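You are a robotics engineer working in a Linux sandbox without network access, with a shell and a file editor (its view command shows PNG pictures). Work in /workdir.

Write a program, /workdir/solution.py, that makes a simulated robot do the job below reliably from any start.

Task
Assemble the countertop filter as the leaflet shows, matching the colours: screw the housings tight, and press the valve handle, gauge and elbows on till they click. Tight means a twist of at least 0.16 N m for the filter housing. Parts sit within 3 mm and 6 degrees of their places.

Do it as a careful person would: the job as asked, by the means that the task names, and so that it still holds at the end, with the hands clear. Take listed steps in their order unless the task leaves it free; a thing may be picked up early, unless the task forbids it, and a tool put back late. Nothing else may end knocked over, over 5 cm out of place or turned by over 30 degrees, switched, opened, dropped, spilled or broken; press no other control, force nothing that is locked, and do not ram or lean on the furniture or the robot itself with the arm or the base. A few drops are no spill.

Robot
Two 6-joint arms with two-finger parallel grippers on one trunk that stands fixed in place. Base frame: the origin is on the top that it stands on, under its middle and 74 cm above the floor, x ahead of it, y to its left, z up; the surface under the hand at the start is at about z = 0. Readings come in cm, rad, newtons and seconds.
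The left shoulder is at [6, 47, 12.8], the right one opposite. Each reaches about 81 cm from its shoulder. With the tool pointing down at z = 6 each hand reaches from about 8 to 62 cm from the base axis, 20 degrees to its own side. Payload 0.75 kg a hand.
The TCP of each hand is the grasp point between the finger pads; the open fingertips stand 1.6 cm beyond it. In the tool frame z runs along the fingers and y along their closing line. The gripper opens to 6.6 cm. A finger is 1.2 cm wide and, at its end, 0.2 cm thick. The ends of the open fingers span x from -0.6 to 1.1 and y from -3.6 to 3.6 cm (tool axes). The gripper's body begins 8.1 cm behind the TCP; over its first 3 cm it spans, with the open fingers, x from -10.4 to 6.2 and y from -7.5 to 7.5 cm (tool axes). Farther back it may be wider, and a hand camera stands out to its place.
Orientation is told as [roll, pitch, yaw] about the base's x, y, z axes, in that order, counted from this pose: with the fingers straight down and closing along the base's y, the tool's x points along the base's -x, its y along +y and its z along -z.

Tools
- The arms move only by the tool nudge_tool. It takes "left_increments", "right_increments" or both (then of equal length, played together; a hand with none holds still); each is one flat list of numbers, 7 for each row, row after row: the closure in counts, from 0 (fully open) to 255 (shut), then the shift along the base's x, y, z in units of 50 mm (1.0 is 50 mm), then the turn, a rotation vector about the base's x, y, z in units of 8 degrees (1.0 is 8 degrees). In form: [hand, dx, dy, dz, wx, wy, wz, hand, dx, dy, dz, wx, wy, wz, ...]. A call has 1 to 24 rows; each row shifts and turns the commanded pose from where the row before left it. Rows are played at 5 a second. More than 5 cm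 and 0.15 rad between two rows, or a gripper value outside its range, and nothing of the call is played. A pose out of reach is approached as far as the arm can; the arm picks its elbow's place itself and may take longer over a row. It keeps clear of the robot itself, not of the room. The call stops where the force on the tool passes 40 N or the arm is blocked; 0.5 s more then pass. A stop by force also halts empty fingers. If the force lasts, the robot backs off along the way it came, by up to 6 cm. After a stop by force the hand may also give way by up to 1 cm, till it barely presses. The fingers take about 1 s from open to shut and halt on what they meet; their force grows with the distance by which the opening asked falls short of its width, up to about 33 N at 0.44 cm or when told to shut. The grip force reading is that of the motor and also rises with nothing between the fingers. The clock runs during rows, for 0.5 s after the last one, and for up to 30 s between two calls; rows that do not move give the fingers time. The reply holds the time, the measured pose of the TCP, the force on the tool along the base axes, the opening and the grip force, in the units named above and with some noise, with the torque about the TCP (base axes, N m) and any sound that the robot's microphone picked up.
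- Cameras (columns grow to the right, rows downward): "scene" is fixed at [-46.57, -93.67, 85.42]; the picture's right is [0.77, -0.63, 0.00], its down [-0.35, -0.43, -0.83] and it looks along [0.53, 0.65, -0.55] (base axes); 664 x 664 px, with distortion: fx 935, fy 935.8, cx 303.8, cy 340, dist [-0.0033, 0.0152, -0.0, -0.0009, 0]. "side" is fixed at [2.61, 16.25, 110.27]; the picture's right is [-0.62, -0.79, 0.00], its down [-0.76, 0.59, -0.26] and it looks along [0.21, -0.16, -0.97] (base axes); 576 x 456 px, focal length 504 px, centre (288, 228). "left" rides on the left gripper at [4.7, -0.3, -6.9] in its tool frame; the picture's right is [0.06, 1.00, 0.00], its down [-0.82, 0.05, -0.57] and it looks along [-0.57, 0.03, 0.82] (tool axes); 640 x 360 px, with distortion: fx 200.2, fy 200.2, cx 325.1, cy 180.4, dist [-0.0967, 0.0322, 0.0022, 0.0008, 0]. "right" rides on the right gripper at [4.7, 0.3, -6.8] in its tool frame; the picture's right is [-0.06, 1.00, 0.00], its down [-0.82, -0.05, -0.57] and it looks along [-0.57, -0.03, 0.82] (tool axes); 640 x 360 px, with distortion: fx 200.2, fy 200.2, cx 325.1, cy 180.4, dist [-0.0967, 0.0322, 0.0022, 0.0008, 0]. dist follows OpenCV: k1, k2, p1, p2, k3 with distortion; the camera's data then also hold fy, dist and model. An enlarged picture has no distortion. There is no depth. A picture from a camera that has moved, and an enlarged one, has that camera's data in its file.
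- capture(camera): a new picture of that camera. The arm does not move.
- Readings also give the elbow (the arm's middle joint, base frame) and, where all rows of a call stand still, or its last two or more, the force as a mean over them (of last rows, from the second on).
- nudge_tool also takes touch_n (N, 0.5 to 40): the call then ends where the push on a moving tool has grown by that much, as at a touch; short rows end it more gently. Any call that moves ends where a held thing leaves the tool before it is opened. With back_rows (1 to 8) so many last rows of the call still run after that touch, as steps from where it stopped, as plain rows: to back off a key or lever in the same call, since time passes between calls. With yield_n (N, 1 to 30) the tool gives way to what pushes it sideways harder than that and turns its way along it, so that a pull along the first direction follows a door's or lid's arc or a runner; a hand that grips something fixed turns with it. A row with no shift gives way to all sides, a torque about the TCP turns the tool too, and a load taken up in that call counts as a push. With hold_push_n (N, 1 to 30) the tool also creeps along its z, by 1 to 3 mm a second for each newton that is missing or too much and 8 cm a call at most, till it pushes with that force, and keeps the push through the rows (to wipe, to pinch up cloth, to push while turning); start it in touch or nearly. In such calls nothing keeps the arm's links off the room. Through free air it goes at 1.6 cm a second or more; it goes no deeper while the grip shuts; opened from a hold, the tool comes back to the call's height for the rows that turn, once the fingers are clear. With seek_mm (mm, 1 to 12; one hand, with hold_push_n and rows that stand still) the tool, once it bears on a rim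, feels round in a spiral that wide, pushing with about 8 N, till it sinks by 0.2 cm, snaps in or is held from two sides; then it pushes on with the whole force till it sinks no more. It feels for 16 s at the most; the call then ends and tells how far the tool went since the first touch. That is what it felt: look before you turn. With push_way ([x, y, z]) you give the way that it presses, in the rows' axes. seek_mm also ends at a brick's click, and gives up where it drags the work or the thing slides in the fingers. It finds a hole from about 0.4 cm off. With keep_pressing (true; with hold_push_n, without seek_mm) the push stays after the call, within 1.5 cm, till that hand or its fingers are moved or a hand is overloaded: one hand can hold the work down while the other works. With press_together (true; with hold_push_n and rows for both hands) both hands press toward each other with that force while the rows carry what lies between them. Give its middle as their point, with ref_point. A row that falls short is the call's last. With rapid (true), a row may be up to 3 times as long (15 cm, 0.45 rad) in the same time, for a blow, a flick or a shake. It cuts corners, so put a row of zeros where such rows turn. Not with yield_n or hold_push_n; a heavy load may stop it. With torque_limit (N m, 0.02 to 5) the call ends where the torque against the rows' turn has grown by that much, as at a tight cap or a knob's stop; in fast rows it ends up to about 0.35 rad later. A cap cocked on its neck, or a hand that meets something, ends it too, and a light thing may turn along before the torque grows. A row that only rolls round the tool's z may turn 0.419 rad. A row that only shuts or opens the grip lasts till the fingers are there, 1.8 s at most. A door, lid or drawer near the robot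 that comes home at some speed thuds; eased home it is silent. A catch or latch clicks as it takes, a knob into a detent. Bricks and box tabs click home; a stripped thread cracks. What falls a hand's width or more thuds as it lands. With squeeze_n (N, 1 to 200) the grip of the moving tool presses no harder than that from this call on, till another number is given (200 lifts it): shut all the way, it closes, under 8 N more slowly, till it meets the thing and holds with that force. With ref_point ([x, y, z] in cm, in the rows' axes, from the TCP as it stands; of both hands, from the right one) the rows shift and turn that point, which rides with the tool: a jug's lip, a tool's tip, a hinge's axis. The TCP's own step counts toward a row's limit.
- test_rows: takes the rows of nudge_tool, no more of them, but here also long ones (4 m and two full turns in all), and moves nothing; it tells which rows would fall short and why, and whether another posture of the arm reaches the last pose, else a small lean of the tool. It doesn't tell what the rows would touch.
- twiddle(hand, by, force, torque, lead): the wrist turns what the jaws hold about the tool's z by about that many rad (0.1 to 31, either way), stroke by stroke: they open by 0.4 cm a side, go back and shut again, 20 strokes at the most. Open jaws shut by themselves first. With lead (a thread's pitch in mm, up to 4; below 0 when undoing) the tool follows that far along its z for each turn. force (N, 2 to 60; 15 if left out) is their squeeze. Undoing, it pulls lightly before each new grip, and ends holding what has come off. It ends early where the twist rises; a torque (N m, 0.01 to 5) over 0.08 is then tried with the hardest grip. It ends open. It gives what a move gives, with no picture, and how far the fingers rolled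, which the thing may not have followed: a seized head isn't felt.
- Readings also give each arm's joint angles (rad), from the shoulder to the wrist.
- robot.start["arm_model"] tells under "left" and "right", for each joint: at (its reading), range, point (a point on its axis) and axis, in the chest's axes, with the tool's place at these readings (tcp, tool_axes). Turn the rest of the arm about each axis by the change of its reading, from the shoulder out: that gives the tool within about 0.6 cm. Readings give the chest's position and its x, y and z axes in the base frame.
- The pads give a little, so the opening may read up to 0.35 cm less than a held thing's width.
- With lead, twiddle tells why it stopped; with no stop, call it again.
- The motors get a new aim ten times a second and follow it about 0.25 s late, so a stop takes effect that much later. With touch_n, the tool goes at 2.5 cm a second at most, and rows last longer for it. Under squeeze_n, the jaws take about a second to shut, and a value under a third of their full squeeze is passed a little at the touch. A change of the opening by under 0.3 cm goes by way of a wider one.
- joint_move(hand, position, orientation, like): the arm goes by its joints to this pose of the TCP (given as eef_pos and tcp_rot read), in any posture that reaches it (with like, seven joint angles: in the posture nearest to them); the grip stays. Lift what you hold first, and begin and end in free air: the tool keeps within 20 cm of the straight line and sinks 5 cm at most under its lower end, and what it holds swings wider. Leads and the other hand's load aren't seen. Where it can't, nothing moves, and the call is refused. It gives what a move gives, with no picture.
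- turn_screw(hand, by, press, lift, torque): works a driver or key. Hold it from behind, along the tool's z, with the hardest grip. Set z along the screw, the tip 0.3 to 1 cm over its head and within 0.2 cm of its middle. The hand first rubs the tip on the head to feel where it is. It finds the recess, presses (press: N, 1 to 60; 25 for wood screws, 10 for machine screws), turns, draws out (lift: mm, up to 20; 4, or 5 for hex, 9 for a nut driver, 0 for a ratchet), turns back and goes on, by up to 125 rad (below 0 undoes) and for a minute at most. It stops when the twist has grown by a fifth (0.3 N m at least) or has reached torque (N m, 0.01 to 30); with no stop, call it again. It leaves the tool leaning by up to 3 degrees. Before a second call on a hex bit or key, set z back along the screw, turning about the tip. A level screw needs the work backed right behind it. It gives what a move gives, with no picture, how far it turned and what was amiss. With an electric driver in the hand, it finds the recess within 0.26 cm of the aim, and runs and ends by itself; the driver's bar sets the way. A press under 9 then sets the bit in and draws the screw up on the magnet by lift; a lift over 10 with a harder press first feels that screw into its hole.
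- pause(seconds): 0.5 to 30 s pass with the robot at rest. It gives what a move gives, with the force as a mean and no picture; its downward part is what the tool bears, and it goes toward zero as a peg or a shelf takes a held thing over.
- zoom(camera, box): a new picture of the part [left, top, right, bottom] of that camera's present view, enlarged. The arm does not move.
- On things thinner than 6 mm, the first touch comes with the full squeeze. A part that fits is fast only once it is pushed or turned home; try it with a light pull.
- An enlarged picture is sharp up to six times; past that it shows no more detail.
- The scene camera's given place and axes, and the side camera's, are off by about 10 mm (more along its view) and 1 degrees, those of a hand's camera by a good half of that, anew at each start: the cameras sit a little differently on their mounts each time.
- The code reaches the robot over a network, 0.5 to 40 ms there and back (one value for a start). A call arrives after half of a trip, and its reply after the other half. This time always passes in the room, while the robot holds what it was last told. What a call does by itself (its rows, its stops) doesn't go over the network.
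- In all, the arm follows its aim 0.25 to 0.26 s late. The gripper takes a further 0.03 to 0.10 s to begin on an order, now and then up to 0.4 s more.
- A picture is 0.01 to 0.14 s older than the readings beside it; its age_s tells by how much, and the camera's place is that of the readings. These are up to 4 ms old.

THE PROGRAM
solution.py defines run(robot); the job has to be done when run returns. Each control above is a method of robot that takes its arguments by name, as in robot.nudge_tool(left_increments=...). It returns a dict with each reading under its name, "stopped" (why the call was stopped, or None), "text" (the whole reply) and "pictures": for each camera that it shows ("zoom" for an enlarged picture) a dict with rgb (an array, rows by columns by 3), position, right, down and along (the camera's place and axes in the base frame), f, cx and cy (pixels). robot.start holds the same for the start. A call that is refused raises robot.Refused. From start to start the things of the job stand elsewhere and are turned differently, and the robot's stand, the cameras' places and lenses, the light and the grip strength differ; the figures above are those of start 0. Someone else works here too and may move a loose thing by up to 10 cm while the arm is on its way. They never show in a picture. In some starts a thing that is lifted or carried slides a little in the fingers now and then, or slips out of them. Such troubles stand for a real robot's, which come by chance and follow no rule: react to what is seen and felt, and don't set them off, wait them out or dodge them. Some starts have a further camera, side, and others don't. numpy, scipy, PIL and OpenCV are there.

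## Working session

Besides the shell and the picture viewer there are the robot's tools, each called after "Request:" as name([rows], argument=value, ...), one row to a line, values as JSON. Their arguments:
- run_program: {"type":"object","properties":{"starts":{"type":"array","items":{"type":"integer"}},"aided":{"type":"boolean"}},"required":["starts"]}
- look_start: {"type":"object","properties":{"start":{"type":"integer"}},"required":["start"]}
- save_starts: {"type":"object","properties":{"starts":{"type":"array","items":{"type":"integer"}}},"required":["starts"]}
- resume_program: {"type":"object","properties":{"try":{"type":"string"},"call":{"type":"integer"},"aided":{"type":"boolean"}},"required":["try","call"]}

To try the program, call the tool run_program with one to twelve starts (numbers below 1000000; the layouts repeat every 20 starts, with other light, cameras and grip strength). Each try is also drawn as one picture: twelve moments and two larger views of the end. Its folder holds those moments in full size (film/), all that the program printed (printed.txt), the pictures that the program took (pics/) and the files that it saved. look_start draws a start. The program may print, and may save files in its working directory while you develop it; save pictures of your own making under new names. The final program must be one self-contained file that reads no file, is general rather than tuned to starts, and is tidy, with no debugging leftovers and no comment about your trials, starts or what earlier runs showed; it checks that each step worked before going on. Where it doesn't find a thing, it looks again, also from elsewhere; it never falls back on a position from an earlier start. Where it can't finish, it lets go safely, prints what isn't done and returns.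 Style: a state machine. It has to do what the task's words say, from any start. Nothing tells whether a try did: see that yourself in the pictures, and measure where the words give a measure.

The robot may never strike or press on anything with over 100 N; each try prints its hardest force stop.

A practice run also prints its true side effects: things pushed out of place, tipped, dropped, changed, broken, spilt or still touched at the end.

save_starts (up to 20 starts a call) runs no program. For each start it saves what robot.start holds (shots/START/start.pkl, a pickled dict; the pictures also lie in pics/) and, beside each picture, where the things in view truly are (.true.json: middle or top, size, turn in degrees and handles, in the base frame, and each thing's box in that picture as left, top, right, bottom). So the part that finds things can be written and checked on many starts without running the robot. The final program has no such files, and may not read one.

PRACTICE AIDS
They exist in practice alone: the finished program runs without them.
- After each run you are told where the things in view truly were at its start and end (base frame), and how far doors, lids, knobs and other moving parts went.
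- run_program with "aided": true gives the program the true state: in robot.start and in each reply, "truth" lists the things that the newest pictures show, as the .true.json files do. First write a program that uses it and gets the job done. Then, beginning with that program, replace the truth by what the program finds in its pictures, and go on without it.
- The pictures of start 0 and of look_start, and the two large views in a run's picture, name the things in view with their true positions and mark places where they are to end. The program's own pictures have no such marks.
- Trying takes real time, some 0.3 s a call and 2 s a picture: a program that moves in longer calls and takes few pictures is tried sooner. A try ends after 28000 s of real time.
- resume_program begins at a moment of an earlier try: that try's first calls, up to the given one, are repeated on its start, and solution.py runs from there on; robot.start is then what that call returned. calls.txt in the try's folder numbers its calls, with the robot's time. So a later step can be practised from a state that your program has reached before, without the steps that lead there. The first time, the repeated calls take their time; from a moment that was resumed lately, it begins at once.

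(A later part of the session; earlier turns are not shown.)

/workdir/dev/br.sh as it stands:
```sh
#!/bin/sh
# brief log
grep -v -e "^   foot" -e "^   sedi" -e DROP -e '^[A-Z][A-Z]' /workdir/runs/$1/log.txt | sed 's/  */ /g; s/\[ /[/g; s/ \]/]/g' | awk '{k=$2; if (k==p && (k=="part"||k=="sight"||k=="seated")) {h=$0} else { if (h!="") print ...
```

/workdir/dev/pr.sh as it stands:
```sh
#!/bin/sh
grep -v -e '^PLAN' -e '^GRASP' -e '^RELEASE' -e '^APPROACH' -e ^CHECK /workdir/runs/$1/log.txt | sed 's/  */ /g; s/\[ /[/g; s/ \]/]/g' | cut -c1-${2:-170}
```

Request:
run_program(starts=[9,7,2,14], aided=true)

```text
start 9: the program ran to its end; ended at 1231 s after 676 calls; force stops 1, the hardest at 41 N; side effects: none; picture: runs/025_start9/film.png
truly, at the start (base frame, cm): filter foot middle [32.3, -8.3, 2.7], turned -145.0 degrees; sediment cartridge middle [33.0, 30.0, 4.5], turned 32.0 degrees; carbon cartridge middle [54.6, 30.7, 4.1], turned 79.0 degrees; ceramic cartridge middle [16.0, 21.3, 4.1], turned 171.0 degrees; filter housing middle [6.3, -19.8, 4.7], turned 43.0 degrees; filter housing middle [26.8, -41.1, 5.1], turned -40.0 degrees; filter housing middle [27.5, -31.8, 5.1], turned 69.0 degrees; valve handle middle [46.5, -36.6, 1.2], turned 159.0 degrees; pressure gauge middle [32.6, 44.2, 1.4], turned 173.0 degrees; red elbow middle [46.7, 39.2, 1.6], turned 152.0 degrees; blue elbow middle [23.6, 39.5, 0.8], turned -122.0 degrees; teal parts tray middle [35.5, 24.0, 0.7], turned -90.0 degrees; filter leaflet middle [62.0, 2.0, 13.3], turned -87.0 degrees; beige parts tray middle [35.5, -37.0, 0.6], turned -90.0 degrees
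truly, at the end (base frame, cm): filter foot middle [32.3, -8.3, 2.7], turned -145.0 degrees; sediment cartridge middle [41.2, -5.5, 7.1], turned -47.0 degrees; carbon cartridge middle [34.0, -10.6, 7.1], turned 52.0 degrees; ceramic cartridge middle [26.8, -15.7, 7.1], turned 102.0 degrees; filter housing middle [41.1, -5.4, 7.7], turned 137.0 degrees; filter housing middle [26.8, -15.7, 7.7], turned -5.0 degrees; filter housing middle [34.0, -10.5, 7.7], turned -175.0 degrees; valve handle middle [33.5, -2.3, 4.3], turned 35.0 degrees; pressure gauge middle [26.3, -7.4, 4.9], turned -144.0 degrees; red elbow middle [39.5, 2.7, 5.1], turned -145.0 degrees; blue elbow middle [19.7, -11.5, 5.1], turned -145.0 degrees; beige parts tray middle [34.6, -35.2, 0.6], turned -98.0 degrees; teal parts tray middle [35.5, 24.0, 0.7], turned -90.0 degrees; blue checked towel middle [42.7, -69.3, 1.6], its own corners [[29.2, -68.2, 0.1], [33.7, -75.6, 0.5], [56.6, -68.1, 0.3], [46.4, -55.6, 0.1]], 30% lying open; green napkin middle [14.7, -68.6, 1.8], its own corners [[11.7, -67.0, 0.1], [10.7, -79.1, 1.0], [24.3, -68.1, 5.1], [21.7, -60.9, 0.1]], 30% lying open
blue elbow, grasp: the fingers didn't close on the part
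blue elbow, grasp: the fingers don't get round the part
The filter is assembled.

start 7: the program ran to its end; ended at 799 s after 456 calls; force stops 0; side effects: none; picture: runs/025_start7/film.png
truly, at the start (base frame, cm): filter foot middle [29.3, 0.7, 2.7], turned 172.0 degrees; sediment cartridge middle [46.8, 27.1, 4.5], turned -49.0 degrees; carbon cartridge middle [41.1, 16.0, 4.5], turned -4.0 degrees; ceramic cartridge middle [17.1, 14.0, 4.1], turned -164.0 degrees; filter housing middle [32.2, -17.2, 4.7], turned 177.0 degrees; filter housing middle [40.1, -18.3, 4.7], turned 0.0 degrees; filter housing middle [31.2, -48.2, 5.1], turned 118.0 degrees; valve handle middle [21.8, -22.2, 0.8], turned 165.0 degrees; pressure gauge middle [20.5, 38.7, 1.4], turned 95.0 degrees; red elbow middle [26.9, 18.8, 2.0], turned 73.0 degrees; blue elbow middle [31.6, 13.4, 2.0], turned -28.0 degrees; teal parts tray middle [35.5, 24.0, 0.7], turned -90.0 degrees; filter leaflet middle [62.0, -9.2, 13.3], turned -88.0 degrees; beige parts tray middle [34.0, -40.5, 0.6], turned -87.0 degrees
truly, at the end (base frame, cm): filter foot middle [29.3, 0.7, 2.7], turned 172.0 degrees; sediment cartridge middle [37.7, -3.3, 7.1], turned -86.0 degrees; carbon cartridge middle [28.9, -2.1, 7.1], turned -38.0 degrees; ceramic cartridge middle [20.2, -1.0, 7.1], turned 106.0 degrees; filter housing middle [20.2, -0.9, 7.7], turned 60.0 degrees; filter housing middle [28.9, -2.1, 7.7], turned 15.0 degrees; filter housing middle [37.6, -3.3, 7.7], turned 175.0 degrees; valve handle middle [34.2, 4.2, 4.3], turned 171.0 degrees; pressure gauge middle [25.5, 5.4, 4.9], turned 172.0 degrees; red elbow middle [42.0, 3.7, 5.1], turned 173.0 degrees; blue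 elbow middle [17.9, 7.0, 5.1], turned 172.0 degrees; beige parts tray middle [34.0, -40.5, 0.6], turned -87.0 degrees; teal parts tray middle [35.5, 24.0, 0.7], turned -90.0 degrees; blue checked towel middle [42.7, -69.3, 1.6], its own corners [[29.3, -68.2, 0.1], [33.7, -75.6, 0.5], [56.6, -68.1, 0.3], [46.5, -55.6, 0.1]], 30% lying open; green napkin middle [14.8, -68.6, 1.8], its own corners [[11.7, -67.0, 0.1], [10.7, -79.1, 1.0], [24.3, -68.1, 5.1], [21.8, -60.9, 0.1]], 30% lying open
The filter is assembled.

start 2: the program ran to its end; ended at 819 s after 476 calls; force stops 0; side effects: none; picture: runs/025_start2/film.png
truly, at the start (base frame, cm): filter foot middle [31.5, -1.2, 2.7], turned -180.0 degrees; sediment cartridge middle [44.3, 42.4, 4.1], turned -27.0 degrees; carbon cartridge middle [30.4, 24.6, 4.5], turned 105.0 degrees; ceramic cartridge middle [40.2, 17.2, 4.5], turned 21.0 degrees; filter housing middle [35.7, -39.6, 5.1], turned 34.0 degrees; filter housing middle [19.4, -14.6, 4.7], turned 154.0 degrees; filter housing middle [34.9, -21.5, 4.7], turned 104.0 degrees; valve handle middle [41.9, -42.4, 1.2], turned 64.0 degrees; pressure gauge middle [34.5, -13.0, 1.4], turned -69.0 degrees; red elbow middle [21.7, 41.2, 1.6], turned -125.0 degrees; blue elbow middle [18.5, 27.6, 1.6], turned 7.0 degrees; beige parts tray middle [32.8, -39.9, 0.6], turned -97.0 degrees; teal parts tray middle [35.5, 24.0, 0.7], turned -90.0 degrees; filter leaflet middle [62.7, -6.1, 13.3], turned -89.0 degrees
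truly, at the end (base frame, cm): filter foot middle [31.5, -1.2, 2.7], turned -180.0 degrees; sediment cartridge middle [40.4, -4.0, 7.1], turned 175.0 degrees; carbon cartridge middle [31.6, -4.1, 7.1], turned 92.0 degrees; ceramic cartridge middle [22.7, -4.1, 7.1], turned -15.0 degrees; filter housing middle [40.3, -4.0, 7.7], turned -5.0 degrees; filter housing middle [22.7, -4.1, 7.7], turned 113.0 degrees; filter housing middle [31.5, -4.0, 7.7], turned 101.0 degrees; valve handle middle [35.9, 3.0, 4.3], turned 0.0 degrees; pressure gauge middle [27.1, 2.9, 4.9], turned -180.0 degrees; red elbow middle [43.7, 3.6, 5.1], turned -180.0 degrees; blue elbow middle [19.3, 3.4, 5.1], turned -180.0 degrees; beige parts tray middle [32.8, -39.9, 0.6], turned -97.0 degrees; teal parts tray middle [35.5, 24.0, 0.7], turned -90.0 degrees; blue checked towel middle [42.7, -69.3, 1.6], its own corners [[29.2, -68.2, 0.1], [33.7, -75.6, 0.5], [56.6, -68.1, 0.3], [46.4, -55.6, 0.1]], 30% lying open; green napkin middle [14.7, -68.6, 1.8], its own corners [[11.7, -67.0, 0.1], [10.7, -79.1, 1.0], [24.3, -68.1, 5.1], [21.7, -60.9, 0.1]], 30% lying open
The filter is assembled.

start 14: the program ran to its end; ended at 1068 s after 485 calls; force stops 0; side effects: none; picture: runs/025_start14/film.png
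truly, at the start (base frame, cm): filter foot middle [39.3, -8.3, 2.7], turned 94.0 degrees; sediment cartridge middle [11.2, 26.3, 4.1], turned 109.0 degrees; carbon cartridge middle [53.4, 31.6, 4.1], turned 178.0 degrees; ceramic cartridge middle [20.1, 39.6, 4.1], turned -54.0 degrees; filter housing middle [25.5, -18.2, 4.7], turned -138.0 degrees; filter housing middle [18.9, -40.0, 4.7], turned 55.0 degrees; filter housing middle [38.7, -41.6, 5.1], turned 60.0 degrees; valve handle middle [45.0, -39.3, 1.2], turned -98.0 degrees; pressure gauge middle [17.4, -2.4, 1.4], turned 47.0 degrees; red elbow middle [39.6, 39.3, 1.6], turned -22.0 degrees; blue elbow middle [46.1, 19.1, 2.0], turned -2.0 degrees; beige parts tray middle [35.6, -37.0, 0.6], turned -90.0 degrees; teal parts tray middle [35.5, 24.0, 0.7], turned -90.0 degrees; blue checked towel middle [42.7, -69.3, 1.6], its own corners [[29.2, -68.2, 0.1], [33.7, -75.6, 0.5], [56.6, -68.1, 0.3], [46.4, -55.6, 0.1]], 30% lying open; filter leaflet middle [61.4, -0.2, 13.3], turned -93.0 degrees; green napkin middle [14.7, -68.6, 1.8], its own corners [[11.7, -67.0, 0.1], [10.7, -79.1, 1.0], [24.3, -68.1, 5.1], [21.7, -60.9, 0.1]], 30% lying open
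truly, at the end (base frame, cm): filter foot middle [39.3, -8.3, 2.7], turned 94.0 degrees; sediment cartridge middle [11.2, 26.3, 4.1], turned 109.0 degrees; carbon cartridge middle [30.9, -17.9, 1.8], turned 9.0 degrees; ceramic cartridge middle [36.0, 0.3, 7.1], turned 177.0 degrees; filter housing middle [25.5, -18.2, 4.7], turned -138.0 degrees; filter housing middle [18.9, -40.0, 4.7], turned 55.0 degrees; filter housing middle [38.7, -41.6, 5.1], turned 60.0 degrees; valve handle middle [45.0, -39.3, 1.2], turned -98.0 degrees; pressure gauge middle [17.4, -2.4, 1.4], turned 47.0 degrees; red elbow middle [39.6, 39.3, 1.6], turned -22.0 degrees; blue elbow middle [46.1, 19.1, 2.0], turned -2.0 degrees; beige parts tray middle [35.6, -37.0, 0.6], turned -90.0 degrees; teal parts tray middle [35.5, 24.0, 0.7], turned -90.0 degrees; blue checked towel middle [42.7, -69.3, 1.6], its own corners [[29.2, -68.2, 0.1], [33.7, -75.6, 0.5], [56.6, -68.1, 0.3], [46.4, -55.6, 0.1]], 30% lying open; green napkin middle [14.7, -68.6, 1.8], its own corners [[11.7, -67.0, 0.1], [10.7, -79.1, 1.0], [24.3, -68.1, 5.1], [21.7, -60.9, 0.1]], 30% lying open
carbon cartridge, grasp: the fingers didn't close on the part
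carbon cartridge, plan: no hand can bring the part to its seat
Not done: sediment cartridge, carbon cartridge, housing of the sediment cartridge, housing of the carbon cartr
```

```bash
cd /workdir/dev; ./br.sh 025_start14 150 | head -120
```

```text
 plan left w 3.5 lean -10 eff 0.9=0.3+0.6 from [20.7 39.4 0.2] to SEAT[36.3 0. 3.]
 30 part [20.76 39.37 0.] tilt[0. -0.3] yaw -74.9 sh 0.92 miss [-1.07 -0.22 6.26]
 34 part [20.84 39.34 -0.06] tilt[-0.3 -0.3] yaw -76.4 sh 0.95 miss [0.02 -0.08 0.19]
 37 held w 3.52 dev [-0.01 0.01 0.15][0.5 -0.6 -0.4] sh 0.95
 39 sight [0.16 0.14 5.33] tilt[-0.4 -0.5] yaw 59.9 sh 0.92 foot 0.89/452 Fz -3 TRUE [0.22 0.08 5.2] yaw 82.0
 49 sight [-0.05 -0.11 0.1] tilt[-0.1 0.1] yaw 60.2 sh 0.89 foot 0.89/477 Fz 10 TRUE [0.01 -0.11 0.] yaw 83.0
 52 seated [-0.03 0.01 0.17] tilt[-0.4 0.] yaw -0.5 sh 0.85 foot 0.92/486 pad [-0.15 -0.02 11.37] TRUE [0.01 -0.11 0.] yaw 83.0
 plan left w 3.5 lean 0 eff 3.7=0.0+0.0 from [54. 31.1 0.1] to [12. 4. 0.]
 55 part [54.09 31.03 0.22] tilt[-0.3 -0.1] yaw -41.6 sh 0.96 miss [-0.21 -0.21 5.85]
 59 part [54.15 30.99 0.22] tilt[-0.3 -0.1] yaw -39.0 sh 0.96 miss [0.1 -0.03 -0.01]
 62 held w 3.49 dev [0.08 0.01 -0.03][-0.3 0.5 -1.1] sh 0.89
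 plan right w 3.5 lean 0 eff 0.2=0.0+0.2 from [11.9 3.8 0.] to SEAT[36.7 -9. 3.]
 72 part [12.03 4.14 0.02] tilt[-0.2 0.1] yaw 87.5 sh 0.93 miss [-0.35 -0.34 6.13]
 80 part [12.04 4.19 0.] tilt[-0.2 -0.] yaw 90.9 sh 0.96 miss [-0.14 -0.04 0.05]
 83 held w 0.0 dev [-0.14 -0. 0.05][0.5 0.3 -0.2] sh 0.96
carbon cartridge, lift: the part isn't between the fingers
 identify [12.08 3.8 4.22] -> [12.12 3.8 4.29] tilt 0 sh 0.98 5s
 plan right w 3.5 lean 0 eff 0.2=0.1+0.2 from [12.1 3.8 0.2] to SEAT[36.7 -9. 3.]
 92 part [12.1 3.96 -0.] tilt[-0.3 0.1] yaw 135.7 sh 0.94 miss [-0.25 -0.11 6.45]
 98 part [12.07 4.01 -0.01] tilt[-0.1 0.] yaw 136.4 sh 0.96 miss [-0.02 -0.05 0.01]
 101 held w 3.52 dev [-0.02 -0. -0.02][-0.2 0.1 -0.5] sh 0.93
 103 sight [-0.5 0.1 5.41] tilt[-0. -0.3] yaw -74.8 sh 0.77 foot 0.86/458 Fz 0 TRUE [-0.5 0.04 5.3] yaw -76.0
 113 sight [-0.21 0.69 3.55] tilt[2.6 -1.9] yaw -74.9 sh 0.57 foot 0.85/530 Fz 5 TRUE [0.62 -1.14 2.3] yaw -76.0
carbon cartridge, aim: the part has turned in the fingers
 plan right w 3.5 lean 15 eff 5.0=0.0+1.3 from [36.1 -9. 8.] to [30. -30. 0.]
 identify [32.16 -28.27 4.52] -> [32.12 -28.24 4.71] tilt 0 sh 0.90 3s
 plan right w 3.5 lean 0 eff 0.2=0.1+0.2 from [32.1 -28.3 0.6] to SEAT[37. -8.6 3.]
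 126 part [32.19 -28.25 0.51] tilt[-0.3 0.3] yaw 35.3 sh 0.88 miss [0.1 0.21 6.2]
 130 part [32.21 -28.18 0.47] tilt[-0.3 0.1] yaw 34.8 sh 0.94 miss [-0.07 0. 0.1]
 133 held w 3.52 dev [-0.19 -0. -0.02][0.2 0. -0.4] sh 0.93
 135 sight [0.04 0.14 5.43] tilt[-0.2 -0.5] yaw -75.0 sh 0.78 foot 0.85/462 Fz -2 TRUE [0. 0.11 5.3] yaw -78.0
 145 sight [-0.22 0.69 3.57] tilt[0.5 -4.] yaw -75.0 sh 0.56 foot 0.87/545 Fz 5 TRUE [0.51 -1.23 2.3] yaw -79.0
carbon cartridge, aim: the part has turned in the fingers
 plan right w 3.5 lean 15 eff 4.8=0.0+1.2 from [36.1 -9. 8.] to [14. -16. 0.]
 plan right w 3.5 lean 0 eff 0.2=0.0+0.2 from [13.9 -16.4 0.2] to SEAT[36.8 -8.8 3.]
 177 part [13.94 -16.17 -0.1] tilt[-0.2 0.1] yaw 116.9 sh 0.93 miss [-0.17 -0.23 6.33]
 181 part [14. -16.15 0.01] tilt[-0.2 0.] yaw 115.6 sh 0.95 miss [-0.05 -0.03 0.04]
 184 held w 3.44 dev [-0.07 -0. -0.04][-1. -0.1 -0.3] sh 0.92
 186 sight [-0.11 0.04 5.3] tilt[-0.3 -0.3] yaw -75.0 sh 0.78 foot 0.84/461 Fz -2 TRUE [-0.1 0.01 5.2] yaw -119.0
 196 sight [-0.21 0.64 3.54] tilt[-1.6 -3.3] yaw -75.5 sh 0.54 foot 0.85/529 Fz 0 TRUE [0.4 -1.32 2.1] yaw -119.0
carbon cartridge, aim: the part has turned in the fingers
 plan right w 3.5 lean 0 eff 0.3=0.0+0.3 from [38.8 -7.8 7.] to SEAT[37. -8.7 3.]
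 200 sight [0. -0.23 5.57] tilt[-0.5 -0.1] yaw -45.1 sh 0.76 foot 0.89/436 Fz 2 TRUE [-0.02 -0.19 5.4] yaw -88.0
 210 sight [-0.47 0.54 3.75] tilt[0.4 -2.5] yaw -44.6 sh 0.54 foot 0.93/413 Fz 6 TRUE [1.04 -0.77 2.3] yaw -88.0
carbon cartridge, aim: the part has turned in the fingers
 plan right w 3.5 lean 12 eff 4.6=0.0+1.0 from [36.2 -9.3 8.] to [8. -14. 0.]
 identify [7.92 -14.33 4.16] -> [7.89 -14.32 4.26] tilt 0 sh 0.98 3s
 plan right w 3.5 lean 0 eff 0.2=0.0+0.2 from [7.9 -14.3 0.2] to SEAT[36.9 -8.7 3.]
 223 part [7.95 -14.31 0.05] tilt[-0.2 0.1] yaw 91.7 sh 0.93 miss [-0.05 -0.24 6.31]
 227 part [7.94 -14.2 -0.03] tilt[-0.2 -0.] yaw 91.5 sh 0.97 miss [-0.07 0.02 0.08]
 230 held w 3.42 dev [-0.14 0. -0.][-0.4 -0.2 -0.6] sh 0.92
 232 sight [-0.2 0.01 5.41] tilt[-0.2 -0.5] yaw -75.0 sh 0.79 foot 0.85/464 Fz -2 TRUE [-0.2 0.02 5.3] yaw -120.0
 252 sight [0.16 -0.24 0.23] tilt[-0.2 -0.9] yaw -75.4 sh 0.59 foot 0.85/543 Fz 10 TRUE [0.25 -0.71 0.6] yaw -126.0
 255 seated [0.3 0.14 0.22] tilt[0.9 -0.4] yaw -0.4 sh 0.16 foot 0.85/514 pad [-0.05 0.9 11.17] TRUE [-8.99 6.25 -3.7] yaw -85.0
carbon cartridge, check: the part doesn't show on its seat
 identify [31.61 -17.85 1.89] -> [30.99 -17.84 1.9] tilt 90 sh 0.48 7s
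 identify [31.99 -13.36 1.92] -> [34.96 -10.87 4.42] tilt 0 sh 0.45 5s
 identify [38.09 -14.01 7.17] -> [38.14 -14.45 7.72] tilt 1 sh 0.46 4s
 identify [35.85 -19.91 4.78] -> [37.79 -20.04 7.] tilt 1 sh 0.48 4s
 identify [28.71 -15.56 1.95] -> [28.75 -15.22 2.05] tilt 90 sh 0.47 6s
 identify [30. -16.67 4.14] -> [30.79 -17.46 2.14] tilt 90 sh 0.52 5s
 identify [24.53 -8.96 4.17] -> [24.71 -9.65 3.74] tilt 0 sh 0.46 5s
carbon cartridge, search: the part doesn't show anywhere
 identify [31.62 -17.85 1.86] -> [30.98 -17.85 1.81] tilt 90 sh 0.48 8s
 identify [38.07 -13.97 7.14] -> [38.03 -14.22 7.4] tilt 2 sh 0.46 5s
 identify [37.76 -20.25 7.1] -> [37.72 -20.08 6.99] tilt 0 sh 0.47 5s
 identify [31.9 -19.4 1.91] -> [28.43 -19.25 2.16] tilt 90 sh 0.46 7s
 identify [37.13 -14.13 4.78] -> [37.14 -14.28 4.72] tilt 90 sh 0.46 5s
 identify [36.53 -5.4 4.81] -> [34.99 -3.99 4.81] tilt 90 sh 0.47 6s
carbon cartridge, search: the part doesn't show anywhere
 identify [31.11 -17.85 1.87] -> [30.99 -17.84 1.85] tilt 90 sh 0.47 7s
 identify [32.18 -13.62 2.02] -> [34.67 -10.34 4.23] tilt 1 sh 0.55 8s
 identify [38.1 -13.98 7.19] -> [38.05 -14.1 7.38] tilt 2 sh 0.47 6s
 identify [29.72 -14.73 2.] -> [30.77 -14.82 2.] tilt 90 sh 0.48 6s
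 identify [37.83 -20.27 7.2] -> [38.14 -20.17 7.02] tilt 1 sh 0.46 3s
 identify [28.71 -15.54 1.93] -> [28.85 -16.29 1.98] tilt 90 sh 0.46 4s
 plan right w 3.5 lean 0 eff 0.3=0.1+0.2 from [34.6 -10.4 0.1] to SEAT[36.6 -8.6 3.]
 433 part [34.97 -9.18 0.33] tilt[-0. -0.2] yaw 27.0 sh 0.63 miss [-1.11 0.64 5.93]
 441 part [33.56 -10.48 0.45] tilt[-0.4 0.] yaw 33.3 sh 0.60 miss [0.04 -0.08 0.16]
carbon cartridge, grasp: the fingers didn't close on the part
 identify [35.68 -11.37 7.08] -> [35.01 -10.88 7.07] tilt 1 sh 0.54 7s
 identify [33.82 -14.6 7.1] -> [33.8 -14.91 6.98] tilt 1 sh 0.48 4s
 identify [30.44 -18.18 1.89] -> [31.1 -18.06 1.89] tilt 90 sh 0.66 7s
 plan right w 3.5 lean 0 eff 0.3=0.1+0.2 from [34.6 -10.4 0.1] to SEAT[36.6 -8.6 3.]
carbon cartridge, plan: no hand can bring the part to its seat
Not done: sediment cartridge, carbon cartridge, housing of the sediment cartridge, housing of the carbon cartridge, housing of the ceramic cartridge, 
```

View /workdir/runs/025_start14/film.png

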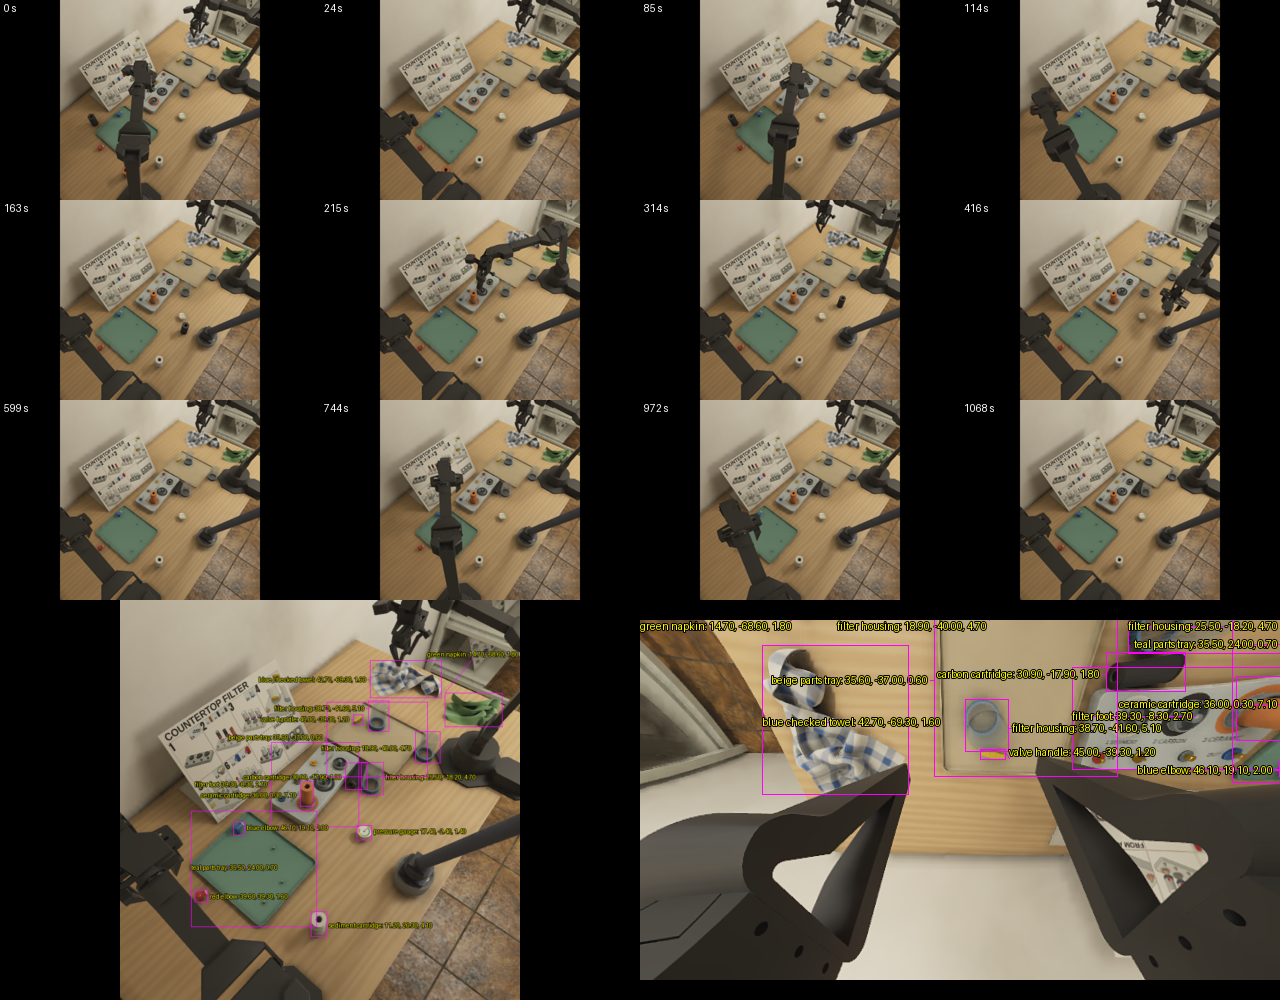

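```bash
cd /workdir/dev; ./pr.sh 025_start14 150 | sed -n '/^ 101 held/,/^ 113 sight/p;/^ 230 held/,/^ 255 seated/p'; cat ov.py; python3 ov.py 025_start14 103 105 107 113
```

```text
 101 held w 3.52 dev [-0.02 -0. -0.02][-0.2 0.1 -0.5] sh 0.93
AIM carbon cartridge call 101 t 196 real 289
 103 sight [-0.5 0.1 5.41] tilt[-0. -0.3] yaw -74.8 sh 0.77 foot 0.86/458 Fz 0 TRUE [-0.5 0.04 5.3] yaw -76.0
 105 sight [-0.15 0.6 4.03] tilt[1.1 -3.1] yaw -74.9 sh 0.79 foot 0.82/453 Fz 0 TRUE [-0. 0.01 3.7] yaw -76.0
 107 sight [-0.14 0.51 2.92] tilt[1.2 -2.2] yaw -74.6 sh 0.76 foot 0.86/502 Fz -0 TRUE [0.17 -0.31 2.4] yaw -76.0
 109 sight [-0.16 0.57 3.2] tilt[0.2 -2.2] yaw -75.1 sh 0.69 foot 0.85/530 Fz 2 TRUE [0.25 -0.61 2.3] yaw -76.0
 111 sight [-0.15 0.62 3.34] tilt[1.9 -2.7] yaw -74.8 sh 0.62 foot 0.84/532 Fz 4 TRUE [0.54 -0.83 2.3] yaw -76.0
 113 sight [-0.21 0.69 3.55] tilt[2.6 -1.9] yaw -74.9 sh 0.57 foot 0.85/530 Fz 5 TRUE [0.62 -1.14 2.3] yaw -76.0
 230 held w 3.42 dev [-0.14 0. -0.][-0.4 -0.2 -0.6] sh 0.92
AIM carbon cartridge call 230 t 436 real 630
 232 sight [-0.2 0.01 5.41] tilt[-0.2 -0.5] yaw -75.0 sh 0.79 foot 0.85/464 Fz -2 TRUE [-0.2 0.02 5.3] yaw -120.0
 234 sight [-0.19 0.59 3.95] tilt[-0. -3.4] yaw -75.2 sh 0.80 foot 0.85/466 Fz 1 TRUE [-0.2 0.02 3.6] yaw -120.0
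 236 sight [-0.12 0.54 2.98] tilt[0.8 -1.9] yaw -74.7 sh 0.80 foot 0.84/482 Fz 1 TRUE [0.08 -0.2 2.5] yaw -120.0
 238 sight [0.05 -0.51 2.69] tilt[0.5 2.6] yaw -74.9 sh 0.70 foot 0.87/554 Fz 0 TRUE [0.26 -0.51 2.3] yaw -120.0
 240 sight [-0.15 0.5 2.95] tilt[0.3 -3.] yaw -75.3 sh 0.78 foot 0.84/491 Fz -2 TRUE [0.07 -0.3 2.5] yaw -121.0
 242 sight [-0.15 0.57 3.13] tilt[1.2 -2.2] yaw -74.9 sh 0.67 foot 0.84/511 Fz 1 TRUE [0.26 -0.51 2.3] yaw -120.0
 244 sight [-0.19 0.64 3.36] tilt[1.4 -1.6] yaw -75.0 sh 0.65 foot 0.87/547 Fz 3 TRUE [0.45 -0.73 2.3] yaw -120.0
 246 sight [-0.03 -0.26 2.99] tilt[-0.3 0.5] yaw -75.0 sh 0.43 foot 0.88/581 Fz 2 TRUE [0.49 -1.53 1.9] yaw -121.0
INSERT carbon cartridge call 246 t 454 real 662
 248 sight [0.83 -2.38 1.41] tilt[-3.4 7.8] yaw -75.5 sh 0.86 foot 0.88/621 Fz 23 TRUE [0.57 -1.84 1.] yaw -121.0
 250 sight [0.59 -1.15 0.86] tilt[-2.2 -1.3] yaw -75.6 sh 0.61 foot 0.88/606 Fz 15 TRUE [0.4 -1.42 0.8] yaw -124.0
 252 sight [0.16 -0.24 0.23] tilt[-0.2 -0.9] yaw -75.4 sh 0.59 foot 0.85/543 Fz 10 TRUE [0.25 -0.71 0.6] yaw -126.0
 255 seated [0.3 0.14 0.22] tilt[0.9 -0.4] yaw -0.4 sh 0.16 foot 0.85/514 pad [-0.05 0.9 11.17] TRUE [-8.99 6.25 -3.7] yaw -85.0
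from off import *
def recs(run): return pickle.load(open(f'/workdir/runs/{run}/rec.pkl','rb'))
@lru_cache(None)
def index(run,side):
    F=sorted(glob.glob(f"/workdir/runs/{run}/pics/*_{side}.json")); return F,np.array([json.load(open(f))['position'] for f in F])
@lru_cache(None)
def arm_of(run,side):
    rb=Fake(0); rb.start=pickle.load(open(f'/workdir/runs/{run}/start.pkl','rb')); return Arm(rb,side)
def pic_of(run,r):
    F,P=index(run,r['side']); a=arm_of(run,r['side']); p=(a.linkage.pose(r['joints'])@inverse(a.given_mount))[:3,3]
    pic=load(F[norm(P-p).argmin()][:-5]+'.png'); pic.remove_cast(r.get('cast',np.zeros(3))); return pic
def overlay(run,r,sc=1):
    p=pic_of(run,r); c=inverse(r['camera']); k=NAMES[r['kind']]; bl=[(s,r['mount']) for s in finger_shape(r['width']).solids]+[(s,c@T) for kk,T in r['placed'] for s in NAMES[kk].screens]; items=[]
    if r['part'] is not None: items.append((k.shape,c@r['part'],bl)); bl=bl+[(s,c@r['part']) for s in k.screens]
    if r['what'] in('sight','check','foot'): items.append((FOOT,c@r['foot'],bl))
    im=draw(p,items,sc=sc); cv2.putText(im,f"{run} {r['n']} {r['what']}",(2,14),0,0.5,(0,255,255),1); return im
if __name__=='__main__':
    ims=[]; run=None; zoom=False
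    for a in sys.argv[1:]:
        if 'start' in a: run=a; R=recs(run)
        elif a=='z': zoom=True
        else:
            r=min(R,key=lambda r:abs(r['n']-int(a))); im=overlay(run,r,2 if zoom else 1); ims.append(np.ascontiguousarray(im[:480,330:970]) if zoom else im)
    mont(ims,min(len(ims),2 if len(ims)<5 else 3),'/workdir/v/a.png')
```

View /workdir/v/a.png

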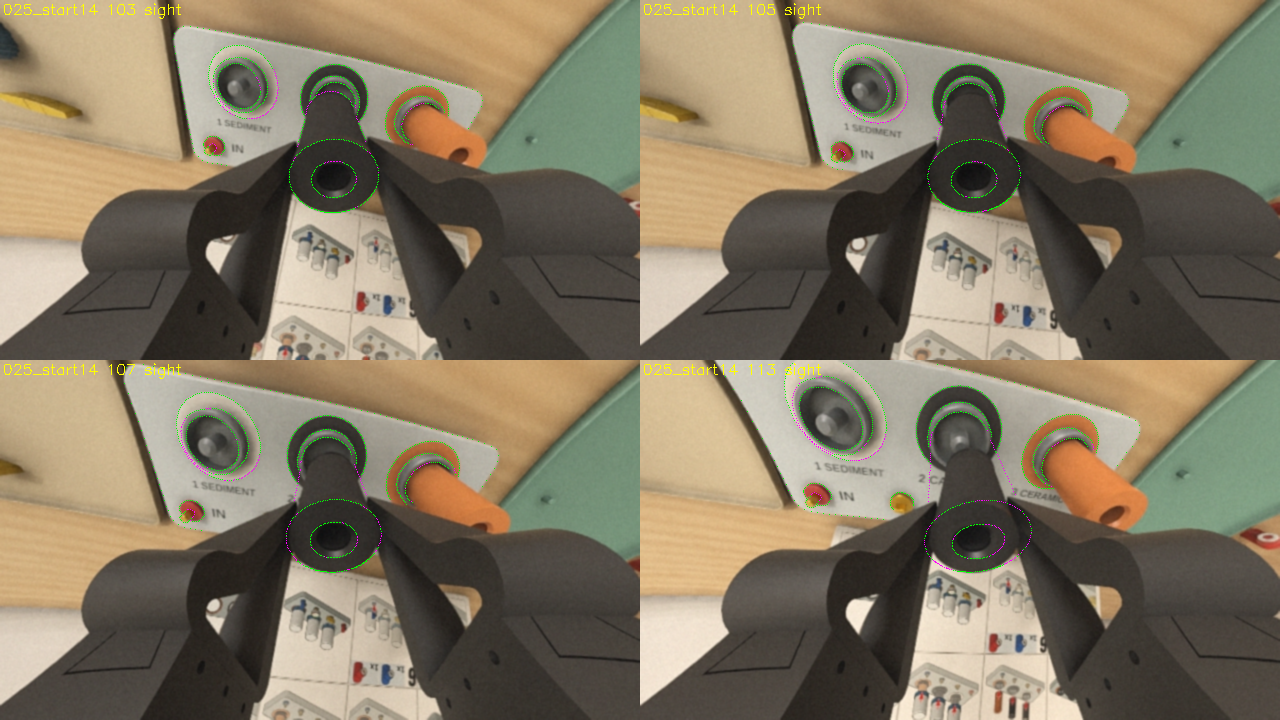

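```bash
cd /workdir/dev; cat > t37.py <<'E'
import re,sys,glob,numpy as np,collections
np.set_printoptions(precision=2,suppress=True)
D=collections.defaultdict(list)
for pat in sys.argv[1:]:
  for f in sorted(glob.glob(f'/workdir/runs/{pat}/log.txt')):
    job=None
    for l in open(f):
        m=re.match(r'(AIM|INSERT) (.*) call',l)
        if m: job=m.group(2); job='housing' if job.startswith('hous') else job
        m=re.match(r'\s+(\d+) sight \[(.*?)\].* sh (\S+) .*TRUE \[(.*?)\]',l)
        if m and job:
            e=np.array(m.group(2).split(),float)-np.array(m.group(4).split(),float); D[job].append((np.hypot(*e[:2]),e[2],float(m.group(3)),f.split('/')[3],m.group(1)))
for k,v in D.items():
    e=np.array([x[0] for x in v]); z=np.array([x[1] for x in v]); s=np.array([x[2] for x in v])
    print(k,len(v),'xy',np.percentile(e,[50,90,99]),'z',np.percentile(z,[1,50,99]),'sh',np.percentile(s,[1,10,50]),'|',*[f'{r}:{n}' for r,n in collections.Counter(x[3] for x in v if x[0]>0.25).items()])
E
python3 t37.py '01[6-9]*' '02[0-3]*' '025*'; ls ../runs | tr '\n' ' '
```

```text
sediment cartridge 48 xy [0.09 0.17 0.21] z [0.02 0.09 0.2 ] sh [0.76 0.83 0.89] |
carbon cartridge 85 xy [0.12 1.36 2.05] z [-0.05  0.11  1.44] sh [0.52 0.62 0.79] | 025_start14:29
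ceramic cartridge 49 xy [0.14 0.19 0.22] z [0.07 0.12 0.18] sh [0.77 0.8  0.88] |
housing 197 xy [0.12 0.24 0.32] z [-0.52 -0.02  0.4 ] sh [0.41 0.5  0.65] | 020_start0:11 023_start1:1 023_start2:1 023_start8:2 025_start9:3
valve handle 51 xy [ 0.06  0.11 12.89] z [-0.22  0.02  1.85] sh [0.71 0.76 0.88] | 025_start9:1
gauge 35 xy [0.07 0.11 0.13] z [-0.06  0.01  0.09] sh [0.88 0.89 0.95] |
red elbow 51 xy [0.11 0.17 0.22] z [-0.28  0.02  0.29] sh [0.62 0.78 0.87] |
blue elbow 34 xy [0.1  0.17 0.22] z [-0.16 -0.03  0.17] sh [0.79 0.81 0.87] |
002_start15 003_start15 004_start15 005_start13 006_start13 007_start4 008_start4 009_start13 010_start4 011_start4 012_start4 013_start4 014_start7 015_start7 016_start0 016_start1 016_start2 016_start3 017_start0 018_start0 018_start5 019_start0 020_start0 021_start0 022_start0 023_start1 023_start2 023_start7 023_start8 024_start3 024_start4 024_start6 024_start9 025_start14 025_start2 025_start7 025_start9 
```

```bash
cd /workdir/dev; ./br.sh 025_start9 150 | sed -n '/^ plan.*w 4.4\|w 1.2/,$p' | cut -c1-150 | head -90; grep -h twist ../runs/025_start[972]/log.txt | grep -v "twist F" | grep True | cut -c1-150
```

```text
 plan right w 4.4 lean 5 eff 3.9=1.6+2.3 from [46.9 -36.4 0.2] to SEAT[33.5 -2.1 3.5]
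 332 part [46.92 -36.39 0.39] tilt[0.4 1.1] yaw -20.5 sh 0.97 miss [0.29 0.18 4.58]
 336 part [46.92 -36.42 0.4] tilt[1.4 1.9] yaw -20.1 sh 0.97 miss [0.05 -0.08 -0.11]
 339 held w 4.65 dev [0.46 0.18 -0.11][-2.8 1.9 7.9] sh 0.97
 ! 340 None thud ['heard: thud']
 342 sight [9.74 35.69 0.53] tilt[-5.4 0.6] yaw 116.0 sh 0.97 foot 0.82/272 Fz 2 TRUE [35.34 34.79 -3.] yaw -147.0
valve handle, aim: the part isn't between the fingers
 346 seated [0.03 -0.07 -0.17] tilt[-0.1 -0.2] yaw -0.0 sh 0.00 foot 0.77/267 pad [-0.07 -0.19 7.68] TRUE [35.34 34.79 -3.] yaw -147.0
valve handle, check: the part doesn't show on its seat
 identify [24.82 -51.28 1.05] -> [24.92 -51.13 0.58] tilt 90 sh 0.96 3s
 plan right w 4.4 lean -90 eff 23.9=1.5+1.5 from [25.7 -51.4 0.6] to [38.7 -54.4 0.6]
 387 part [25.87 -51.52 0.59] tilt[-53.3 21.] yaw -111.6 sh 0.91 miss [-0.16 -0.18 4.7]
 391 part [25.74 -51.53 0.74] tilt[-53.4 20.7] yaw -111.3 sh 0.84 miss [0.1 -0.05 0.03]
 394 held w 4.28 dev [0.1 0. 0.03][-0.4 0.7 0.2] sh 0.94
 plan right w 4.4 lean -45 eff 15.8=9.1+6.6 from [38.6 -54.4 0.6] to [34. -60. 0.]
 402 part [38.9 -54.39 0.81] tilt[-49.6 28.7] yaw -120.0 sh 0.85 miss [3. -0.05 3.28]
 406 part [40.16 -55.19 0.05] tilt[-52.1 23.8] yaw -114.5 sh 0.72 miss [-0.25 -0.31 1.66]
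valve handle, grasp: the fingers don't get round the part
 valv[38. -54.] pres[33. 44.] red [46. 39.] blueNone
 plan right w 1.2 lean 0 eff 7.5=0.1+0.0 from [37.6 -53.9 0.2] to [22. 2. 0.]
 432 part [37.61 -53.93 0.21] tilt[-0.1 0.1] yaw 59.2 sh 0.43 miss [0. 0.12 4.63]
valve handle, approach: the part isn't where it was
 identify [37.78 -53.95 0.57] -> [37.83 -53.92 0.5] tilt 90 sh 0.97 3s
 plan right w 4.4 lean 45 eff 24.0=15.0+9.0 from [37.1 -53.5 0.5] to [48. -52. 0.]
 439 part [36.92 -53.48 0.44] tilt[49.7 -28.5] yaw -119.8 sh 0.75 miss [-3.08 -0.05 3.53]
 443 part [37.01 -53.48 0.58] tilt[49.6 -28.7] yaw -120.0 sh 0.86 miss [-0.51 -0.01 0.51]
 446 held w 4.28 dev [-0.51 0. 0.51][-0.1 -0.5 0.] sh 0.73
 identify [48.03 -51.67 0.91] -> [48.09 -51.6 0.57] tilt 2 sh 0.95 3s
 plan right w 4.4 lean 5 eff 3.9=1.6+2.3 from [48.1 -51.6 -0.2] to SEAT[33.5 -2.2 3.5]
 457 part [48.07 -51.57 -0.23] tilt[1. -1.9] yaw -149.6 sh 0.19 miss [0.28 -0.04 4.7]
valve handle, approach: the part isn't where it was
 identify [38.96 -50.96 1.01] -> [38.48 -51.46 1.25] tilt 180 sh 0.90 2s
 plan right w 4.4 lean -135 eff 36.8=9.1+6.8 from [38.5 -51.5 2.] to [38.7 -41.6 0.6]
 464 part [38.33 -51.55 1.75] tilt[0.1 -0.1] yaw -93.9 sh 0.64 miss [3.44 -0.44 3.65]
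 474 part [38.81 -52.57 1.19] tilt[0.3 0.1] yaw 5.0 sh 0.68 miss [-0.08 -0.33 0.84]
 ! 475 stopped in row 4 (right hand): the force on the tool passed its limit at 41 N (the readings are from after the stop); the commanded pose is now
valve handle, grasp: stopped in row 4 (right hand): the force on the tool passed its limit at 41 N (the readings are from after the stop); the command
 valv[38. -51.] pres[32. 44.] red [46. 38.] blue[23. 40.]
 plan right w 4.4 lean 5 eff 3.9=1.6+2.3 from [38.2 -51.3 0.2] to SEAT[33.3 -2.1 3.5]
 502 part [38.51 -51.45 -0.1] tilt[0.8 -1.] yaw -143.9 sh 0.92 miss [0.16 0.16 5.24]
 506 part [38.55 -51.43 -0.12] tilt[0.5 -1.7] yaw -143.6 sh 0.95 miss [-0.02 -0.1 0.04]
 509 held w 4.28 dev [-0.06 -0.01 0.02][-0.7 2.6 -0.9] sh 0.92
 512 sight [-0.11 -0.5 4.55] tilt[0.3 1.5] yaw 0.3 sh 0.95 foot 0.84/262 Fz 2 TRUE [-0.15 -0.55 4.5] yaw -180.0
 522 sight [-0.04 -0.02 0.52] tilt[1. -0.4] yaw 0.4 sh 0.85 foot 0.74/220 Fz 9 TRUE [-0.08 -0.11 0.5] yaw -180.0
 ! 524 None snap ['heard: snap', 'stops so far: 1, the hardest at 41 N']
 twist F [-1.5 -3.9 -4.9] turned 0.00 fast True
 528 seated [0.01 -0.01 0.02] tilt[0.1 0.7] yaw -0.0 sh 0.95 foot 0.75/269 pad [-0.1 -0.12 5.25] TRUE [-0.02 -0.03 0.5] yaw -180.0
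 plan left w 4.0 lean 10 eff 1.7=0.4+1.3 from [32.2 43.9 0.2] to SEAT[26.2 -7.4 3.5]
 531 part [32.82 43.94 -0.19] tilt[-0.1 -0.3] yaw 174.4 sh 0.93 miss [0.94 0.56 4.98]
 535 part [32.81 44.01 -0.14] tilt[-0.2 0.5] yaw 174.1 sh 0.89 miss [0.08 -0.07 -0.04]
 538 held w 3.84 dev [0.03 0. -0.09][1.2 -1. -0.4] sh 0.91
 540 sight [0.34 -0.11 4.61] tilt[0.4 -0.1] yaw -0.5 sh 0.90 foot 0.70/159 Fz -1 TRUE [0.38 -0.13 4.6] yaw 0.0
 544 sight [0.01 -0.04 1.74] tilt[0.1 0.] yaw -0.0 sh 0.88 foot 0.80/172 Fz -0 TRUE [0.02 -0.12 1.7] yaw 1.0
 ! 545 None snap ['heard: snap', 'stops so far: 1, the hardest at 41 N']
 546 sight [-0.03 0.08 0.5] tilt[-0.1 0.2] yaw 0.4 sh 0.88 foot 0.87/193 Fz 8 TRUE [-0. 0.02 0.5] yaw 1.0
 twist F [0.3 2.8 -0.8] turned 0.00 fast True
 550 seated [-0.01 0.05 -0.07] tilt[-0.1 0.7] yaw 0.5 sh 0.93 foot 0.79/236 pad [-0.2 0.22 6.09] TRUE [-0. 0.02 0.5] yaw 1.0
 plan left w 1.7 lean 10 eff 2.5=0.4+2.2 from [46.1 38.5 0.1] to SEAT[39.8 2.4 3.5]
 552 part [46.51 38.33 -0.48] tilt[-0.2 0.2] yaw 155.1 sh 0.92 miss [0.91 0.51 5.89]
 558 part [46.56 38.61 -0.13] tilt[-0.4 0.3] yaw 154.2 sh 0.81 miss [0.01 0.08 -0.11]
 561 held w 1.61 dev [0.03 -0. -0.02][0. -1. 0.1] sh 0.80
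 563 sight [0.22 -0.37 4.78] tilt[1. -0.1] yaw -0.4 sh 0.88 foot 0.79/133 Fz -1 TRUE [0.26 -0.46 4.8] yaw 0.0
 575 sight [0.03 0.04 2.16] tilt[0.3 -0.4] yaw 0.0 sh 0.83 foot 0.79/120 Fz -1 TRUE [0.05 -0.07 2.1] yaw 0.0
 ! 576 None snap ['heard: snap', 'stops so far: 1, the hardest at 41 N']
 577 sight [-0.02 0.03 0.48] tilt[0.7 -0.3] yaw 0.2 sh 0.85 foot 0.59/63 Fz 9 TRUE [-0.01 -0.15 0.5] yaw 0.0
 twist F [-2. 2.6 -4.9] turned 0.00 fast True
 581 seated [0. 0.01 -0.08] tilt[0. 0.] yaw 0.4 sh 0.87 foot 0.66/118 pad [-0.01 0.19 6.68] TRUE [-0.01 -0.15 0.5] yaw 0.0
 plan left w 1.7 lean -17 eff 2.8=0.8+2.0 from [23.3 39.7 0.2] to SEAT[20.3 -12.3 3.5]
 583 part [22.89 40.02 -0.09] tilt[0. 0.2] yaw 9.9 sh 0.72 miss [-1.37 -0.4 5.69]
 587 part [23.44 39.93 -0.23] tilt[0.3 0.1] yaw 10.4 sh 0.72 miss [0.02 0.03 0.05]
blue elbow, grasp: the fingers didn't close on the part
 identify [23.15 39.3 1.72] -> [23.37 38.85 1.02] tilt 90 sh 0.87 4s
 plan left w 3.05 lean -90 eff 30.2=9.0+1.0 from [23.2 37.2 1.] to [37. 38.6 0.8]
 595 part [23.2 37.26 0.84] tilt[-19.6 53.8] yaw 110.0 sh 0.91 miss [0.21 -0.04 4.93]
 599 part [23.24 37.45 0.85] tilt[-20.7 53.4] yaw 111.2 sh 0.75 miss [0.13 0.05 0.31]
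 602 held w 2.64 dev [0.13 0. 0.31][1.3 -0.3 -1.] sh 0.86
 plan left w 3.05 lean -52 eff 14.5=5.7+8.8 from [37. 38.7 0.8] to [40. 43.3 0.]
 610 part [37.46 38.72 0.94] tilt[-48.9 29.8] yaw 148.6 sh 0.79 miss [2.54 0.32 3.91]
 620 part [37.69 38.79 0.79] tilt[-49.2 29.4] yaw 149.4 sh 0.69 miss [-0.24 0.05 0.45]
blue elbow, grasp: the fingers don't get round the part
 identify [36.01 39.88 0.94] -> [36.08 39.93 1.01] tilt 90 sh 0.89 4s
 plan left w 3.05 lean -52 eff 22.5=13.7+8.8 from [37. 38.5 1.] to [40. 43.3 0.]
 627 part [37.42 38.73 0.93] tilt[-49. 29.7] yaw 148.8 sh 0.79 miss [2.71 0.26 4.]
 631 part [37.67 38.81 0.76] tilt[-49.2 29.4] yaw 149.2 sh 0.72 miss [0.49 -0.09 0.61]
 634 held w 2.6 dev [0.49 0. 0.61][1.1 0.2 -1.] sh 0.82
 identify [40.41 43.91 1.61] -> [40.5 44.01 1.14] tilt 1 sh 0.98 5s
 plan left w 1.7 lean -17 eff 3.0=0.9+2.0 from [40.5 43.3 -0.4] to SEAT[20.3 -12.3 3.5]
 645 part [40.63 43.7 -0.8] tilt[0.6 -0.7] yaw -177.0 sh 0.92 miss [-1.95 -0.14 5.31]
 649 part [40.77 43.55 -0.14] tilt[0.5 1.] yaw -176.3 sh 0.94 miss [0.12 0.1 -0.02]
 652 held w 1.61 dev [0.15 -0. -0.11][0.3 -0.5 -0.1] sh 0.91
   twist .11 .12 .09 .24 .35 .33 .34 .37 .55 F [-1.5 -5.5  1.5] turned 18.90 fast True
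   twist .10 .06 .11 .21 .36 .37 .35 .36 .38 .57 F [ 1.2 -1.6  2.7] turned 18.97 fast True
   twist .12 .07 .10 .22 .35 .29 .36 .37 .36 .51 F [2.9 2.6 3.3] turned 19.03 fast True
   twist .10 .13 .08 .12 .31 .37 F [ 8.8 10.9  3.8] turned 19.01 fast True
   twist .07 .16 .14 .25 .33 .37 .39 .37 .37 .45 F [3.1 5.1 6.6] turned 18.85 fast True
   twist .12 .06 .10 .28 .33 .34 .41 .38 .37 .69 F [4.9 5.  0.2] turned 18.88 fast True
   twist .06 .09 .07 .14 .23 .34 F [4.7 6.  5.5] turned 19.12 fast True
   twist .11 .08 .10 .23 .36 .37 .37 .78 F [0.6 0.9 0.4] turned 18.88 fast True
   twist .06 .09 .10 .26 .36 .38 .37 .36 .56 F [2.4 1.2 2.5] turned 18.87 fast True
```

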